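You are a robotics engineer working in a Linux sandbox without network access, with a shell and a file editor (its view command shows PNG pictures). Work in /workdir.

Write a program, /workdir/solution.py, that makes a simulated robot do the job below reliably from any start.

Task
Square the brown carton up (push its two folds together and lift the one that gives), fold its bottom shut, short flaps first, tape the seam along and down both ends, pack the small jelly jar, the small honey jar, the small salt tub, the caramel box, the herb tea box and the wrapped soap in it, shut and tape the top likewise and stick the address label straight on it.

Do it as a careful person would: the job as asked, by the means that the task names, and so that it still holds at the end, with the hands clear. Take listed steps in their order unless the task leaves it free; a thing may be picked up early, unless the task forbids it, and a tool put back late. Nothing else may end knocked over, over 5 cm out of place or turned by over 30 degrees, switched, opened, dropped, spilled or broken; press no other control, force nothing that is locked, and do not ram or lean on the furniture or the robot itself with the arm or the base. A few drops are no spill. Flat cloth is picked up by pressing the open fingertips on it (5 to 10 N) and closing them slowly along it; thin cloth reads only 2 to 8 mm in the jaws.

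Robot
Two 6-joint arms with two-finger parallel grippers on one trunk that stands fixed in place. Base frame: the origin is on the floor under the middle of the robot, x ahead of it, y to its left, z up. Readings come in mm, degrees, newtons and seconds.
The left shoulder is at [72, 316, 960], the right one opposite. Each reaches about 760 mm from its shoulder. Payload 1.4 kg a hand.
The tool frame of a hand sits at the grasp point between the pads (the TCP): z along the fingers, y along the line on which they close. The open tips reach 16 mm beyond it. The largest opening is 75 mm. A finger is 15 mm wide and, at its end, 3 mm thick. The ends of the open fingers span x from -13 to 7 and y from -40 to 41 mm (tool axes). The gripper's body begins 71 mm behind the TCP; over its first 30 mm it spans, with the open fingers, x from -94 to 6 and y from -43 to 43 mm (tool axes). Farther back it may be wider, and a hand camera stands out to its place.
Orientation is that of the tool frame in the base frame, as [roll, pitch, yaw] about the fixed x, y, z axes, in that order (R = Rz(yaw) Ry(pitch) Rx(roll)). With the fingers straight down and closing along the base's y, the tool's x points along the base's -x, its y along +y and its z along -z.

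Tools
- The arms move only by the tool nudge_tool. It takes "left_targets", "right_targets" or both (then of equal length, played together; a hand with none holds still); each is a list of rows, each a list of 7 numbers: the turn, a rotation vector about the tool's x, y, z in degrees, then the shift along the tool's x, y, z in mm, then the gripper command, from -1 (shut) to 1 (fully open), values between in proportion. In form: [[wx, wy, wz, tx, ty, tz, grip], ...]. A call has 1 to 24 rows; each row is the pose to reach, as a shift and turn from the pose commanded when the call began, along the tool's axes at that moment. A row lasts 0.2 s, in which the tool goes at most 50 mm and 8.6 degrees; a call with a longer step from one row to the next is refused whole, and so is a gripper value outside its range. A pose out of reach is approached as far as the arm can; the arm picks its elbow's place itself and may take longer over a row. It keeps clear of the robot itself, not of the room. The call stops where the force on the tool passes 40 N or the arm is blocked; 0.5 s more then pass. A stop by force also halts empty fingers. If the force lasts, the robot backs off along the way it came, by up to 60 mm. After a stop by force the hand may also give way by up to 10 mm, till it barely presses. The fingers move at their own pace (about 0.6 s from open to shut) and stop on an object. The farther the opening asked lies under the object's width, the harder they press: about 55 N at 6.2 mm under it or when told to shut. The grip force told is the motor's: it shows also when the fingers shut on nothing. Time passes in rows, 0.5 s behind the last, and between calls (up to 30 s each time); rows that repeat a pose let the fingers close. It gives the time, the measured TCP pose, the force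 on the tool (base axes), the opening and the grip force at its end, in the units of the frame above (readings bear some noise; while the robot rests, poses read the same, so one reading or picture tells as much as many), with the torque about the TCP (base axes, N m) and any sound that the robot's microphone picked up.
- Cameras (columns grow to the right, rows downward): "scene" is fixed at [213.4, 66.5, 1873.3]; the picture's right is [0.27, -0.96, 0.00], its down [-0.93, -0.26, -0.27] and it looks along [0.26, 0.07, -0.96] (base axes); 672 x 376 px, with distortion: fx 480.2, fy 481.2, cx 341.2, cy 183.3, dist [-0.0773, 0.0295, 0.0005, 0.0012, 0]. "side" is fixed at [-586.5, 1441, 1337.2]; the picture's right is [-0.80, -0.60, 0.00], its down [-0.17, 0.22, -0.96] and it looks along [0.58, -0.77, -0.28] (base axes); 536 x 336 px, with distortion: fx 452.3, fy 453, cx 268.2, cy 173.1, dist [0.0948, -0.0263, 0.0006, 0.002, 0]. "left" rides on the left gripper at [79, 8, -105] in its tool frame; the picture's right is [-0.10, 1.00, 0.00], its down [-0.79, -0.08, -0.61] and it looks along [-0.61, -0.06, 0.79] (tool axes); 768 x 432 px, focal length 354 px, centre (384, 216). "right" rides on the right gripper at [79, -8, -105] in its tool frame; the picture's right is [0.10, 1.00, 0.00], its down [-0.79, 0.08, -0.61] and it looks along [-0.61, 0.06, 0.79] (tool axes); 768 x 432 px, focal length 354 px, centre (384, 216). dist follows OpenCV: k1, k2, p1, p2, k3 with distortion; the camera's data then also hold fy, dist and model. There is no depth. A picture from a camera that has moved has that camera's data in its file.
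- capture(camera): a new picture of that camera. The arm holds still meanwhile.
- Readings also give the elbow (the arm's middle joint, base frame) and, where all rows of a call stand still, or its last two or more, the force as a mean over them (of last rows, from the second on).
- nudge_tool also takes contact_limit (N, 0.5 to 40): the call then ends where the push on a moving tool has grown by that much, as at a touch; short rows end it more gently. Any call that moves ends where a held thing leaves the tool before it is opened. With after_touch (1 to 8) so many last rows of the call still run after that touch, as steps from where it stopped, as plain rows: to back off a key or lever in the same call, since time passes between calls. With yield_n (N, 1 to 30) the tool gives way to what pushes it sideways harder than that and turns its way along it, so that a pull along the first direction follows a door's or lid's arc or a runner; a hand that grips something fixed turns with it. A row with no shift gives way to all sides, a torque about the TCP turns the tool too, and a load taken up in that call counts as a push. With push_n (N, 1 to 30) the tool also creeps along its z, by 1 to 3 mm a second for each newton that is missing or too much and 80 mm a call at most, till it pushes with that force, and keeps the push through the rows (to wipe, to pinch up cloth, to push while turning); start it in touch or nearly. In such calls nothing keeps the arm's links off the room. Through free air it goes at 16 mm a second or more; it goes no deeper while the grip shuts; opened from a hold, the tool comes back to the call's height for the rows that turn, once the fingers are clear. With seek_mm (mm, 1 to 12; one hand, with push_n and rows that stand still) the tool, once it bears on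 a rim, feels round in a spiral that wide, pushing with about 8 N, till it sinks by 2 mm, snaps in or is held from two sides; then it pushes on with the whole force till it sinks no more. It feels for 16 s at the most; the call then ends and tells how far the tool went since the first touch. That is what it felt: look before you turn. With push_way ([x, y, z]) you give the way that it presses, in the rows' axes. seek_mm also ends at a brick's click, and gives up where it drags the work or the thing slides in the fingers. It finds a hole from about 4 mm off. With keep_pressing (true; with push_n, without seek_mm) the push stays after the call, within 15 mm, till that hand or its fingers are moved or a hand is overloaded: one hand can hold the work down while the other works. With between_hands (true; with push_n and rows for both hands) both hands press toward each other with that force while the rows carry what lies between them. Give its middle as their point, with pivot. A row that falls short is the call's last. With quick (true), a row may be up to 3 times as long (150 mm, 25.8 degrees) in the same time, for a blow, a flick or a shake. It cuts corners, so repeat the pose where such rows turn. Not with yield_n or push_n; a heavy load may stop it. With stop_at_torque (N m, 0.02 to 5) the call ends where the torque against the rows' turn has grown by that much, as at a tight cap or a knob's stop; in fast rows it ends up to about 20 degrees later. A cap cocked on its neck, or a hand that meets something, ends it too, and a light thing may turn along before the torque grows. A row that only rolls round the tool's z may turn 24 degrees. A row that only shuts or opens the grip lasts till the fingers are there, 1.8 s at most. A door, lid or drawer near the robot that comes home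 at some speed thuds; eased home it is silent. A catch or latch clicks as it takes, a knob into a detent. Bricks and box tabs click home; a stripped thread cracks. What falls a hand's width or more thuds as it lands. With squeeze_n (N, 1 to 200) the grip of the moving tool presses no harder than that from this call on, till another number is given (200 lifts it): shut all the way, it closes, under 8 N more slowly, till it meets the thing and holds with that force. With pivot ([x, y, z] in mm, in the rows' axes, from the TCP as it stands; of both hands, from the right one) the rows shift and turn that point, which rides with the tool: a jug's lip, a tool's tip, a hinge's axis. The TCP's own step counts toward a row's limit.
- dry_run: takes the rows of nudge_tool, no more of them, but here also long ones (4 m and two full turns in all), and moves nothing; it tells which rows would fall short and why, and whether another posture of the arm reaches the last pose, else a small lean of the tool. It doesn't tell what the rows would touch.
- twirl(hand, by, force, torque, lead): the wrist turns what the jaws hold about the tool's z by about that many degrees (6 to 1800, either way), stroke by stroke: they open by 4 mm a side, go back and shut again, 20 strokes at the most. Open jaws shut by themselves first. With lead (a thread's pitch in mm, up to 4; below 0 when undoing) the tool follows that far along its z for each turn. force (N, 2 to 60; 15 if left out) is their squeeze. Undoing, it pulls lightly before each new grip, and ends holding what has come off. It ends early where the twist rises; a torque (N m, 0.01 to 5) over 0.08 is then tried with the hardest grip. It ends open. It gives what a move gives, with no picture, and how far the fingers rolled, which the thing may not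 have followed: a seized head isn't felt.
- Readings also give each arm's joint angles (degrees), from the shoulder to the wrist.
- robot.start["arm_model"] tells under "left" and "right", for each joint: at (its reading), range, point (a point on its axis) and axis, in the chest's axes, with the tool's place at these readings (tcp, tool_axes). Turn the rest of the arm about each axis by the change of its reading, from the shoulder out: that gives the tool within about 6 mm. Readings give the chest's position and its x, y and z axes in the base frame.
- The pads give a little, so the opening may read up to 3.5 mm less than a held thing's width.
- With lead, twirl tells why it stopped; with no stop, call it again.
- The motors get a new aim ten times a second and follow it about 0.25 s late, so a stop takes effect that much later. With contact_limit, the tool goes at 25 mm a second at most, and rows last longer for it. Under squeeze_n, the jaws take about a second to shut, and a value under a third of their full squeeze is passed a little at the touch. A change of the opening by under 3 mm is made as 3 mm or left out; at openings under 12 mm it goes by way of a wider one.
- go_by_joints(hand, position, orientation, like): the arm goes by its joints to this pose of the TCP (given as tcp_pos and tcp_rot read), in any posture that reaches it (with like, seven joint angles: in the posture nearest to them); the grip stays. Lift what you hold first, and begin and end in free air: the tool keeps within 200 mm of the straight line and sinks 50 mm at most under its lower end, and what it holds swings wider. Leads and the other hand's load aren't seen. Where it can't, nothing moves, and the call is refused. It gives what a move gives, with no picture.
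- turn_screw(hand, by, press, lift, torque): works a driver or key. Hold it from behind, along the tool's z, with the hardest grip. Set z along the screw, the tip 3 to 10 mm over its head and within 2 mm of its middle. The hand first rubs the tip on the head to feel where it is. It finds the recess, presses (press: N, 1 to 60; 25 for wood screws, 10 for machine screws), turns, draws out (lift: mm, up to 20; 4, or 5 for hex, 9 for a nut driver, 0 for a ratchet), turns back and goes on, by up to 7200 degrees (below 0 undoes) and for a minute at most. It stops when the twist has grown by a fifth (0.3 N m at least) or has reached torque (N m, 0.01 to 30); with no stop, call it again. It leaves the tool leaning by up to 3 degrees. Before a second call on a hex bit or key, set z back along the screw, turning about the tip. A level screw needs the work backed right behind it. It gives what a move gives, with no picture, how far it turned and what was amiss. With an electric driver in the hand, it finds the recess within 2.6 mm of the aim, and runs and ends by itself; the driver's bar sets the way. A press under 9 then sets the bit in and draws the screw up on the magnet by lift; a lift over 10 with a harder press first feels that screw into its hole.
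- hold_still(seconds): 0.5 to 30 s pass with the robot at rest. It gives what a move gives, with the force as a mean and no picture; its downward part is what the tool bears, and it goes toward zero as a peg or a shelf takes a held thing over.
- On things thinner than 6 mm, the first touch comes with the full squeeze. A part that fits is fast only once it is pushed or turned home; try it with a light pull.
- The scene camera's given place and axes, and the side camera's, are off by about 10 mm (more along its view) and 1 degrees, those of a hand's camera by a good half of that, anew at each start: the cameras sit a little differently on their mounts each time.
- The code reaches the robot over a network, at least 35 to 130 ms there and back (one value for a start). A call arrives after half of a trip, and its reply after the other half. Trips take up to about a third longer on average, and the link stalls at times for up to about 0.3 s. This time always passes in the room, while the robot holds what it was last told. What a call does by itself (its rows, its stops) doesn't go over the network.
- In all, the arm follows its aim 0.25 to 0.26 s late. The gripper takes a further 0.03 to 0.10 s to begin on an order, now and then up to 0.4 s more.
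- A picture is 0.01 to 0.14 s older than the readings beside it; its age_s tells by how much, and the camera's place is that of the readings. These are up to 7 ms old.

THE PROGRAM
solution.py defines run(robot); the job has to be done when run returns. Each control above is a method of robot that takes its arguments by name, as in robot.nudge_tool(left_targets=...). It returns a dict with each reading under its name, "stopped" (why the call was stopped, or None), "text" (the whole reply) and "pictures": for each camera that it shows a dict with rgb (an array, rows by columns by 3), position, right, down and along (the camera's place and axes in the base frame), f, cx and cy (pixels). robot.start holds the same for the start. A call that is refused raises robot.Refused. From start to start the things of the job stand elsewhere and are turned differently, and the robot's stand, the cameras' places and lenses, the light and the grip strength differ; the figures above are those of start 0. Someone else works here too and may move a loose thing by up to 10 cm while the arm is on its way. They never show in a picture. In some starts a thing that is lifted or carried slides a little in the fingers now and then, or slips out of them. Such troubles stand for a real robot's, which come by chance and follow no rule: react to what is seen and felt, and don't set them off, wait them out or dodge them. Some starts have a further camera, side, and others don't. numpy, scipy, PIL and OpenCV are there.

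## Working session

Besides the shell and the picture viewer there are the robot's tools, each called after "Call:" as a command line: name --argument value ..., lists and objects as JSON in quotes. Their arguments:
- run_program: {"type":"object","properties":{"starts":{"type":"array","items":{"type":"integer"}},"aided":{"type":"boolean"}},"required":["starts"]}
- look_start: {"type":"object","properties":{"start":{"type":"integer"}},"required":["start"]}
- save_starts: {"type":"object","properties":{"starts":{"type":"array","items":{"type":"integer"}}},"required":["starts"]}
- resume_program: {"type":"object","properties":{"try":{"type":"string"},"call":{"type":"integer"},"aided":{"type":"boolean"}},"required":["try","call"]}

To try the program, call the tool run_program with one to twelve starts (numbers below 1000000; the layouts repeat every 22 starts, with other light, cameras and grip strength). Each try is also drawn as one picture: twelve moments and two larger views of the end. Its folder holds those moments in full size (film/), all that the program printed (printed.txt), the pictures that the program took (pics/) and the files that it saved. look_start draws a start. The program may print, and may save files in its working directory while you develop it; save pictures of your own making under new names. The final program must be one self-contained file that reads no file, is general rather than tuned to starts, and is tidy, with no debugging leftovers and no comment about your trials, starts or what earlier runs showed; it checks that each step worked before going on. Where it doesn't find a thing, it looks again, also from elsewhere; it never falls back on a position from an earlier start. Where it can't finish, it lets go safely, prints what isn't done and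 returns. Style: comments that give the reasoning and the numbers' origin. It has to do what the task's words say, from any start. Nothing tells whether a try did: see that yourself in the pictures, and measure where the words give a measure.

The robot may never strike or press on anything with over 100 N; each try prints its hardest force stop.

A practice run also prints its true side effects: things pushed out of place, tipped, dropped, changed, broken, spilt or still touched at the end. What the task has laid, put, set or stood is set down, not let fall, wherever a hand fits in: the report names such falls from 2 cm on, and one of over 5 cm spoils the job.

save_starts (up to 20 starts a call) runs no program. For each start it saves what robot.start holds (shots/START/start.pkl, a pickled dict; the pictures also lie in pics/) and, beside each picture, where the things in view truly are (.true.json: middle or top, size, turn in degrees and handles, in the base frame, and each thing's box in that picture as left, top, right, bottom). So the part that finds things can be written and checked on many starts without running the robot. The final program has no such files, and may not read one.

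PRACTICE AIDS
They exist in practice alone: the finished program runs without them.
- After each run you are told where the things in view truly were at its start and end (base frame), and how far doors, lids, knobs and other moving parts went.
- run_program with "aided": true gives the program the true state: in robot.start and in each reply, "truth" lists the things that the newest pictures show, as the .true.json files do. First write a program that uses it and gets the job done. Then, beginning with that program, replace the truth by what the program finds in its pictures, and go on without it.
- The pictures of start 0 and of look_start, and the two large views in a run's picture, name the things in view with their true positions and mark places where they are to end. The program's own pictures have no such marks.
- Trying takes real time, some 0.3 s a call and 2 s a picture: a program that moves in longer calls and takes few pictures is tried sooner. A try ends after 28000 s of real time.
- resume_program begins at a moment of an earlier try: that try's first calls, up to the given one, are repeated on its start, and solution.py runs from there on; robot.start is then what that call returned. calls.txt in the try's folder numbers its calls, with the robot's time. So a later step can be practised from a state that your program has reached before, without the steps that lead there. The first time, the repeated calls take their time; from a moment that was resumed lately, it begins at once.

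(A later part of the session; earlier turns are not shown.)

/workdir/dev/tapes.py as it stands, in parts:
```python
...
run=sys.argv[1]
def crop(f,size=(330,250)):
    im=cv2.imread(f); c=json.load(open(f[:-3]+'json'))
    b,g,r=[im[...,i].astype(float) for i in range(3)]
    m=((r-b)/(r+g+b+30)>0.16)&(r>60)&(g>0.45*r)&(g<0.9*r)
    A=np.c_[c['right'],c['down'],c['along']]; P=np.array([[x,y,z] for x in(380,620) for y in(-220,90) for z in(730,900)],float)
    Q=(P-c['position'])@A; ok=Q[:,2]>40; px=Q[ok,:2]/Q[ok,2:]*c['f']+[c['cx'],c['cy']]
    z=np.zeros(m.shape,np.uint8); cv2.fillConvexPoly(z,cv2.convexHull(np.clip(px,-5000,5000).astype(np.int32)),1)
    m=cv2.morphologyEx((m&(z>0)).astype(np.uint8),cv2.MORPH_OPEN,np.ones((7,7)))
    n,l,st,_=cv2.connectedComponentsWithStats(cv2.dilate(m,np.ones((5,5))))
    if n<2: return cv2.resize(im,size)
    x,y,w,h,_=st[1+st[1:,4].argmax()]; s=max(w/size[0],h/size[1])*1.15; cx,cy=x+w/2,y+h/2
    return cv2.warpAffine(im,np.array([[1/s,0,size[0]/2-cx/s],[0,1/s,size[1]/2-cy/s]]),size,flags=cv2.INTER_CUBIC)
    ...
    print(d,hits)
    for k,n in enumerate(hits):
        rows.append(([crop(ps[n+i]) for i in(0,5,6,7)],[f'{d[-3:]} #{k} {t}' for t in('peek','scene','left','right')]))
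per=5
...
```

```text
truly, at the start (base frame, mm): brown carton middle [477.0, 170.0, 722.0], turned -54.0 degrees; small jelly jar middle [419.0, 429.0, 751.0], turned -41.0 degrees; brown carton inside top [441.0, 144.0, 798.0], turned -54.0 degrees; small honey jar middle [410.0, 520.0, 751.0], turned 40.0 degrees; small salt tub middle [551.0, 598.0, 750.0], turned -99.0 degrees; caramel box middle [364.0, 2.0, 750.0], turned -71.0 degrees; herb tea box middle [366.0, -135.0, 752.0], turned -157.0 degrees; wrapped soap middle [386.0, -399.0, 737.0], turned -124.0 degrees; address label middle [563.0, 470.0, 795.0], turned -73.0 degrees; brown carton front bottom flap middle [405.0, 119.0, 722.0], turned to 0.0 degrees (shut 90.0, open 0.0); brown carton left bottom flap middle [388.0, 149.0, 728.0], turned to 0.0 degrees (shut 90.0, open 0.0); brown carton back bottom flap middle [493.0, -3.0, 731.0], turned to 0.0 degrees (shut 90.0, open 0.0); brown carton right bottom flap middle [516.0, -29.0, 724.0], turned to -0.0 degrees (shut 90.0, open 0.0); brown carton left wall middle [457.0, 199.0, 728.0], turned to 2.0 degrees (shut 90.0, open 0.0); brown carton back wall middle [565.0, 49.0, 731.0], turned to 178.0 degrees (shut 90.0, open 0.0); red tape gun middle [589.0, -163.0, 749.0], turned 58.0 degrees
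truly, at the end (base frame, mm): brown carton middle [432.0, 7.0, 772.0], turned 146.0 degrees; small jelly jar middle [560.0, 65.0, 758.0], turned 170.0 degrees; brown carton inside top [475.0, 71.0, 728.0], turned 146.0 degrees; small honey jar middle [443.0, 142.0, 758.0], turned -54.0 degrees; small salt tub middle [507.0, 109.0, 753.0], turned 168.0 degrees; caramel box middle [392.0, 69.0, 757.0], turned 51.0 degrees; herb tea box middle [507.0, -9.0, 759.0], turned -124.0 degrees; wrapped soap middle [464.0, 45.0, 740.0], turned 147.0 degrees; address label middle [495.0, 98.0, 825.0], turned -125.0 degrees; brown carton right wall middle [380.0, 134.0, 772.0], turned to 88.6 degrees (shut 90.0, open 0.0); brown carton right top flap middle [413.0, 113.0, 819.0], turned to 90.0 degrees (shut 90.0, open 0.0); brown carton back top flap middle [493.0, 105.0, 823.0], turned to 90.3 degrees (shut 90.0, open 0.0); brown carton front top flap middle [453.0, 39.0, 823.0], turned to 90.3 degrees (shut 90.0, open 0.0); brown carton back wall middle [515.0, 136.0, 772.0], turned to 91.4 degrees (shut 90.0, open 0.0); brown carton back bottom flap middle [493.0, 105.0, 722.0], turned to 90.0 degrees (shut 90.0, open 0.0); label feeder middle [588.0, 478.0, 757.0], turned -73.0 degrees
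truly, parts that move: brown carton front bottom flap turns from 90 (shut) to 0 (open) degrees: 0 at the start, 0 to 90.3 on the way, 90 at the end; brown carton left bottom flap turns from 90 (shut) to 0 (open) degrees: 0 at the start, -3.3 to 115.3 on the way, 89.7 at the end; brown carton back bottom flap turns from 90 (shut) to 0 (open) degrees: 0 at the start, -0.6 to 90.3 on the way, 90 at the end; brown carton right bottom flap turns from 90 (shut) to 0 (open) degrees: -0 at the start, -0 to 123.9 on the way, 89.7 at the end; brown carton left wall turns from 90 (shut) to 0 (open) degrees: 2 at the start, 2 to 135 on the way, 88.6 at the end; brown carton back wall turns from 90 (shut) to 0 (open) degrees: 178 at the start, 45 to 178 on the way, 91.4 at the end; brown carton left top flap turns from 90 (shut) to 0 (open) degrees: 0 at the start, 0 to 105.1 on the way, 90 at the end; brown carton front top flap turns from 90 (shut) to 0 (open) degrees: 0 at the start, -1.8 to 90.3 on the way, 90.3 at the end

start 4328: the program ran to its end; ended at 1103 s after 804 calls; force stops 1, the hardest at 50 N; side effects: none; picture: runs/124_start4328/film.png
truly, at the start (base frame, mm): brown carton middle [555.0, 119.0, 722.0], turned -107.0 degrees; small jelly jar middle [539.0, 518.0, 751.0], turned -166.0 degrees; brown carton inside top [512.0, 132.0, 798.0], turned -107.0 degrees; small honey jar middle [384.0, 335.0, 751.0], turned -179.0 degrees; small salt tub middle [412.0, 531.0, 750.0], turned 56.0 degrees; caramel box middle [450.0, -200.0, 750.0], turned -94.0 degrees; herb tea box middle [382.0, -212.0, 752.0], turned 163.0 degrees; wrapped soap middle [409.0, -370.0, 737.0], turned -78.0 degrees; address label middle [605.0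, 385.0, 795.0], turned -90.0 degrees; brown carton right bottom flap middle [420.0, -34.0, 724.0], turned to -0.0 degrees (shut 90.0, open 0.0); brown carton back bottom flap middle [426.0, 1.0, 731.0], turned to 0.0 degrees (shut 90.0, open 0.0); brown carton back wall middle [511.0, -25.0, 731.0], turned to 178.0 degrees (shut 90.0, open 0.0); brown carton left bottom flap middle [484.0, 177.0, 728.0], turned to 0.0 degrees (shut 90.0, open 0.0); brown carton front bottom flap middle [470.0, 145.0, 722.0], turned to 0.0 degrees (shut 90.0, open 0.0); brown carton left wall middle [565.0, 152.0, 728.0], turned to 2.0 degrees (shut 90.0, open 0.0); brown carton back top flap middle [596.0, -51.0, 731.0], turned to 0.0 degrees (shut 90.0, open 0.0)
truly, at the end (base frame, mm): brown carton middle [462.0, -119.0, 772.0], turned 149.0 degrees; small jelly jar middle [589.0, -57.0, 758.0], turned -66.0 degrees; brown carton inside top [502.0, -53.0, 728.0], turned 149.0 degrees; small honey jar middle [470.0, 19.0, 758.0], turned 163.0 degrees; small salt tub middle [526.0, -11.0, 753.0], turned -46.0 degrees; caramel box middle [425.0, -51.0, 757.0], turned -119.0 degrees; herb tea box middle [539.0, -127.0, 759.0], turned 148.0 degrees; wrapped soap middle [491.0, -77.0, 740.0], turned -32.0 degrees; address label middle [523.0, -22.0, 825.0], turned -120.0 degrees; brown carton front top flap middle [482.0, -86.0, 823.0], turned to 90.3 degrees (shut 90.0, open 0.0); brown carton right top flap middle [438.0, -15.0, 819.0], turned to 90.0 degrees (shut 90.0, open 0.0); brown carton right wall middle [406.0, 5.0, 772.0], turned to 89.7 degrees (shut 90.0, open 0.0); brown carton front bottom flap middle [482.0, -86.0, 722.0], turned to 90.0 degrees (shut 90.0, open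 0.0); brown carton left top flap middle [564.0, -91.0, 819.0], turned to 90.0 degrees (shut 90.0, open 0.0)
truly, parts that move: brown carton right bottom flap turns from 90 (shut) to 0 (open) degrees: -0 at the start, -0 to 114 on the way, 89.7 at the end; brown carton back bottom flap turns from 90 (shut) to 0 (open) degrees: 0 at the start, -1.7 to 90.3 on the way, 90 at the end; brown carton back wall turns from 90 (shut) to 0 (open) degrees: 178 at the start, 45 to 178 on the way, 90.3 at the end; brown carton left bottom flap turns from 90 (shut) to 0 (open) degrees: 0 at the start, -3.6 to 121 on the way, 89.7 at the end; brown carton front bottom flap turns from 90 (shut) to 0 (open) degrees: 0 at the start, -1.3 to 90.3 on the way, 90 at the end; brown carton left wall turns from 90 (shut) to 0 (open) degrees: 2 at the start, 2 to 135 on the way, 89.7 at the end; brown carton back top flap turns from 90 (shut) to 0 (open) degrees: 0 at the start, -1.9 to 90.3 on the way, 90.3 at the end; brown carton right wall turns from 90 (shut) to 0 (open) degrees: 2 at the start, 2 to 135 on the way, 89.7 at the end

start 98765: the program ran to its end; ended at 1102 s after 832 calls; force stops 0; side effects: none; picture: runs/124_start98765/film.png
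truly, at the start (base frame, mm): brown carton middle [544.0, 194.0, 722.0], turned -102.0 degrees; small jelly jar middle [590.0, 434.0, 751.0], turned 161.0 degrees; brown carton inside top [500.0, 203.0, 798.0], turned -102.0 degrees; small honey jar middle [643.0, 581.0, 751.0], turned 26.0 degrees; small salt tub middle [486.0, 562.0, 750.0], turned 170.0 degrees; caramel box middle [494.0, -109.0, 750.0], turned 178.0 degrees; herb tea box middle [486.0, -194.0, 752.0], turned -64.0 degrees; wrapped soap middle [491.0, -340.0, 737.0], turned 48.0 degrees; address label middle [747.0, 434.0, 795.0], turned -96.0 degrees; brown carton right bottom flap middle [423.0, 30.0, 724.0], turned to -0.0 degrees (shut 90.0, open 0.0); brown carton back bottom flap middle [427.0, 65.0, 731.0], turned to 0.0 degrees (shut 90.0, open 0.0); brown carton back wall middle [514.0, 47.0, 731.0], turned to 178.0 degrees (shut 90.0, open 0.0); brown carton front bottom flap middle [457.0, 212.0, 722.0], turned to 0.0 degrees (shut 90.0, open 0.0); brown carton back top flap middle [601.0, 29.0, 731.0], turned to 0.0 degrees (shut 90.0, open 0.0); brown carton left bottom flap middle [468.0, 245.0, 728.0], turned to 0.0 degrees (shut 90.0, open 0.0)
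truly, at the end (base frame, mm): brown carton middle [457.0, -122.0, 772.0], turned 148.0 degrees; small jelly jar middle [583.0, -65.0, 758.0], turned 150.0 degrees; brown carton inside top [497.0, -56.0, 728.0], turned 148.0 degrees; small honey jar middle [466.0, 5.0, 758.0], turned -20.0 degrees; small salt tub middle [531.0, -19.0, 753.0], turned 108.0 degrees; caramel box middle [422.0, -52.0, 757.0], turned -121.0 degrees; herb tea box middle [537.0, -127.0, 759.0], turned -38.0 degrees; wrapped soap middle [486.0, -80.0, 740.0], turned -32.0 degrees; address label middle [516.0, -27.0, 825.0], turned -122.0 degrees; brown carton front top flap middle [477.0, -89.0, 823.0], turned to 90.3 degrees (shut 90.0, open 0.0); brown carton right top flap middle [435.0, -17.0, 819.0], turned to 90.0 degrees (shut 90.0, open 0.0); brown carton right wall middle [402.0, 3.0, 772.0], turned to 89.8 degrees (shut 90.0, open 0.0); brown carton front bottom flap middle [477.0, -89.0, 722.0], turned to 90.0 degrees (shut 90.0, open 0.0); brown carton left top flap middle [560.0, -95.0, 819.0], turned to 90.0 degrees (shut 90.0, open 0.0); brown carton back top flap middle [517.0, -23.0, 823.0], turned to 90.2 degrees (shut 90.0, open 0.0)
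truly, parts that move: brown carton right bottom flap turns from 90 (shut) to 0 (open) degrees: -0 at the start, -0 to 116.4 on the way, 89.7 at the end; brown carton back bottom flap turns from 90 (shut) to 0 (open) degrees: 0 at the start, -1.4 to 90.3 on the way, 90 at the end; brown carton back wall turns from 90 (shut) to 0 (open) degrees: 178 at the start, 45 to 178 on the way, 90.2 at the end; brown carton front bottom flap turns from 90 (shut) to 0 (open) degrees: 0 at the start, -0.5 to 90.3 on the way, 90 at the end; brown carton back top flap turns from 90 (shut) to 0 (open) degrees: 0 at the start, -2.5 to 90.3 on the way, 90.2 at the end; brown carton left bottom flap turns from 90 (shut) to 0 (open) degrees: 0 at the start, -3 to 100 on the way, 89.7 at the end; brown carton left wall turns from 90 (shut) to 0 (open) degrees: 2 at the start, 2 to 135 on the way, 89.8 at the end; brown carton right wall turns from 90 (shut) to 0 (open) degrees: 2 at the start, 2 to 135 on the way, 89.8 at the end
```

```bash
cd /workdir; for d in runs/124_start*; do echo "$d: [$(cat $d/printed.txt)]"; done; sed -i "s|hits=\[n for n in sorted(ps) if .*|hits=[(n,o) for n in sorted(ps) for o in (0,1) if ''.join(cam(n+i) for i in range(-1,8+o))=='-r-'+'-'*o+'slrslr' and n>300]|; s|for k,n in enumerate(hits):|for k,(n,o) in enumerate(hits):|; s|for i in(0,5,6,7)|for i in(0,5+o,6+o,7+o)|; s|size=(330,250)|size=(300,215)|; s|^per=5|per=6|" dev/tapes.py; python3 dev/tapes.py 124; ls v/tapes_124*
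```

```text
runs/124_start145: []
runs/124_start146: []
runs/124_start147: []
runs/124_start148: []
runs/124_start149: []
runs/124_start150: []
runs/124_start151: []
runs/124_start152: []
runs/124_start153: []
runs/124_start163: []
runs/124_start4328: []
runs/124_start98765: []
/workdir/runs/124_start145 [(373, 0), (789, 0)]
/workdir/runs/124_start146 [(416, 0), (815, 0)]
/workdir/runs/124_start147 [(392, 0), (806, 0)]
/workdir/runs/124_start148 [(449, 0), (575, 0), (769, 0), (1206, 0)]
/workdir/runs/124_start149 [(351, 0), (728, 0)]
/workdir/runs/124_start150 [(352, 0), (779, 0)]
/workdir/runs/124_start151 [(366, 0), (769, 0)]
/workdir/runs/124_start152 [(369, 0), (756, 0)]
/workdir/runs/124_start153 [(380, 0), (794, 0)]
/workdir/runs/124_start163 [(389, 0), (792, 0)]
/workdir/runs/124_start4328 [(385, 0), (776, 0)]
/workdir/runs/124_start98765 [(383, 0), (804, 0)]
v/tapes_124_0.png
v/tapes_124_1.png
v/tapes_124_2.png
v/tapes_124_3.png
v/tapes_124_4.png
```

View /workdir/runs/124_start149/film.png

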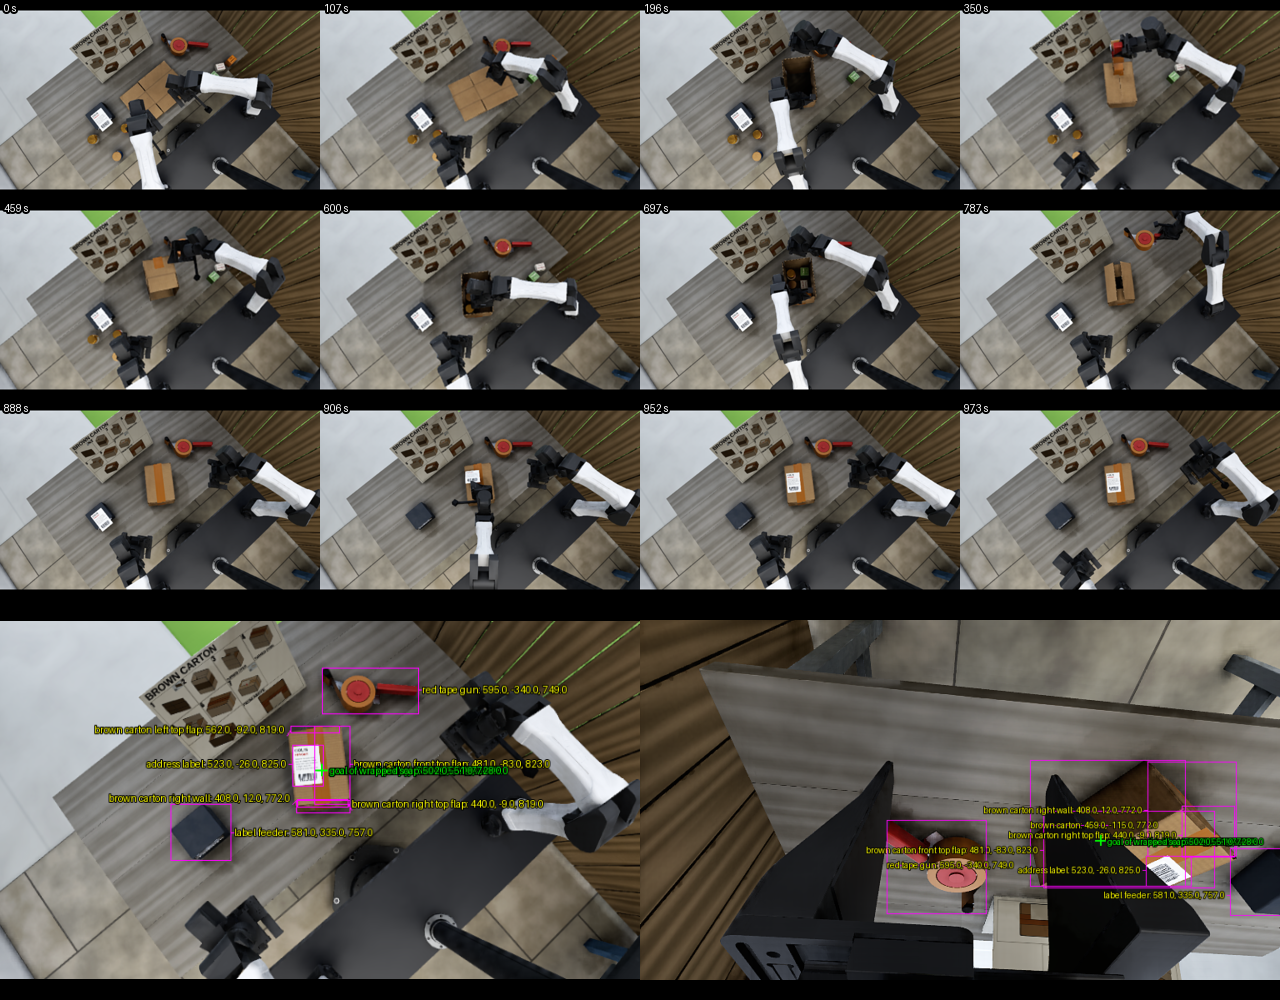

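View /workdir/runs/124_start148/film.png

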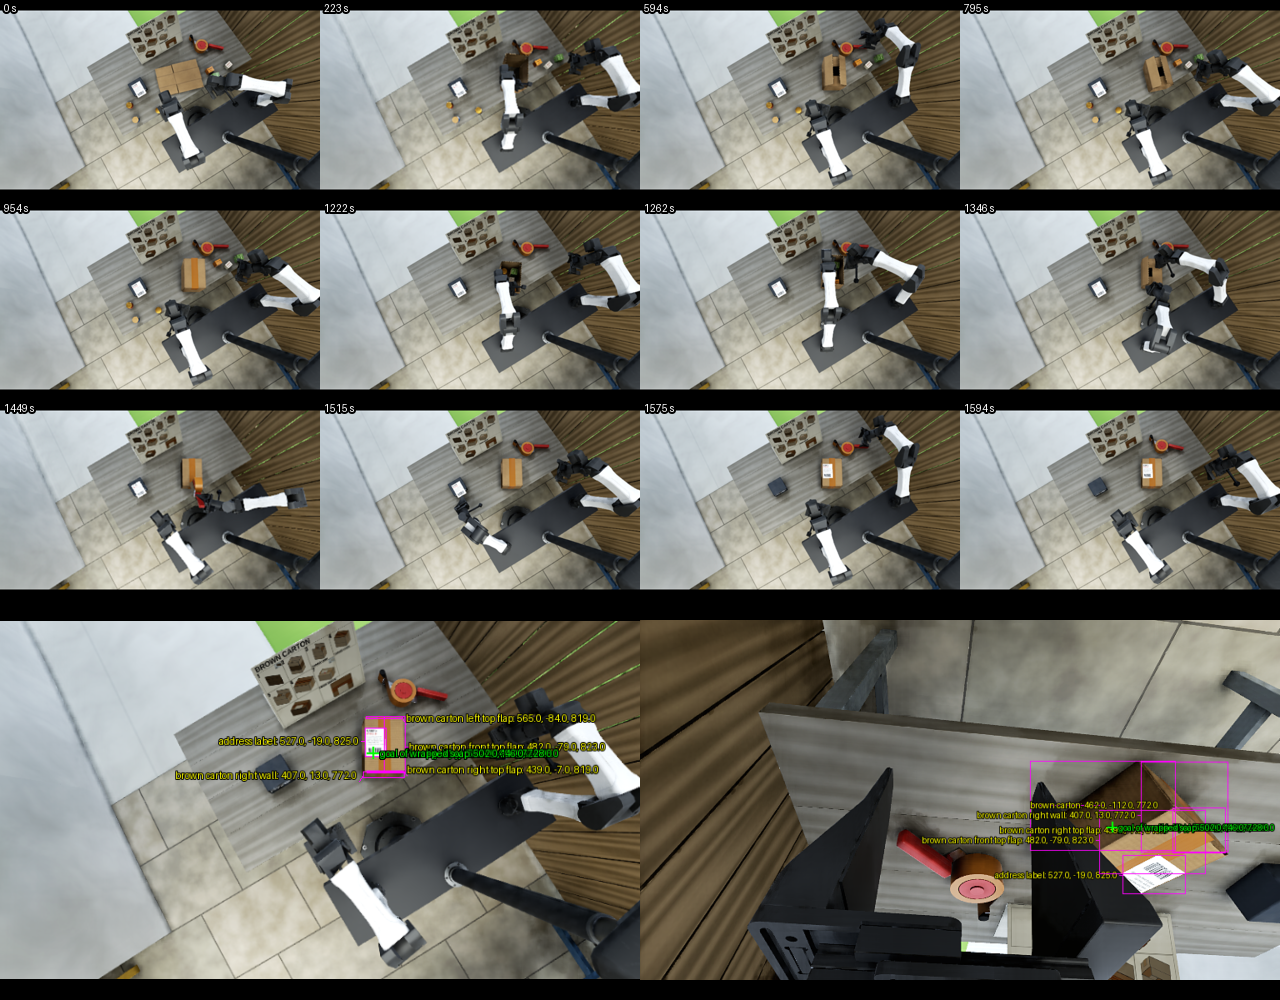

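```bash
cd /workdir && ls runs/124_start149/pics | grep png | sort -n | awk -F_ '$1>=515 && $1<=560' | tr '\n' ' '; echo; cat src/k_pack.py | sed -n 85,133p
```

```text
522_right.png 527_scene.png 528_right.png 529_left.png 546_scene.png 547_left.png 548_right.png 560_scene.png 
    width = width_in(item, item.grasp[0])
    given = 0 * X
    # How far the hand may stay behind, since a hard push on a flap's edge would bend it, and how far it goes aside:
    for patience, aside in ((14, 0), (14, 8), (14, -8), (20, 14), (20, -14), (34, 4)):
        carton.x[4:] = 1
        hover(bot, carton, lambda: {arm: (*way_in()[1][0], None, PINCH)}, [bot.other(arm)])
        if arm.gap < width - 8:
            item.holder = None
            find_lost(bot, arm, item)
            return False
        place, ways = way_in()
        ways = [(p + given * aside, R) for p, R in ways]
        for i, way in enumerate(ways):
            bot.move(arm, *way, point=PINCH, step=16)
            if arm.behind > patience:
                break
        short = arm.at(PINCH)[2] - ways[-1][0][2]
        LOG('   short', round(short), 'gap', arm.gap)  #D
        if short < patience:
            bot.move(arm, arm.aim[0] - Z * 7)  # the planned release is about that high
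            arm.load = arm.held = item.holder = None
            bot.play({arm: arm.plan([(None, None, opening(width + 9))])}, squeeze_n=200)
            bot.packed.append((*place, item.size))
        elif not given.any():  # it stands on something: a slanting touch has pushed it away from that, a level one tipped it there
            given = unit((arm.pose()[0] - arm.aim[0]) * LEVEL + 1e-6 * X)
        bot.play({arm: arm.plan(ways[i::-1], PINCH, step=25)})
        if not item.holder:
            it(bot)  #D
            return True
    raise Failed(f'the {item.name} does not go into the carton')


def packing_zone(bot):
    return [block(local(bot.carton.x, 0 * X), (150, 130, 99), rot(Z, bot.carton.x[2]))]


def pack(bot):
    bot.packed, bot.carton.slack = [], 1  # seen edge-on, the unbent flaps are better known than they are measured
    for name in CELLS:
        item = next(item for item in bot.items if item.name == name)
        for _ in range(3):
            if (first := easiest(bot, [item])) is item:
                break
            set_aside(bot, first, packing_zone(bot) + [block(item.p, (70, 70, 99))])
        watch(bot, bot.other(hand_for(bot, item)))
        if not any(stow(bot, item) for _ in range(3)):
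            raise Failed(f'the {name} keeps slipping out')
    bot.carton.slack = Carton.slack
    watch(bot, *bot.arms)
```

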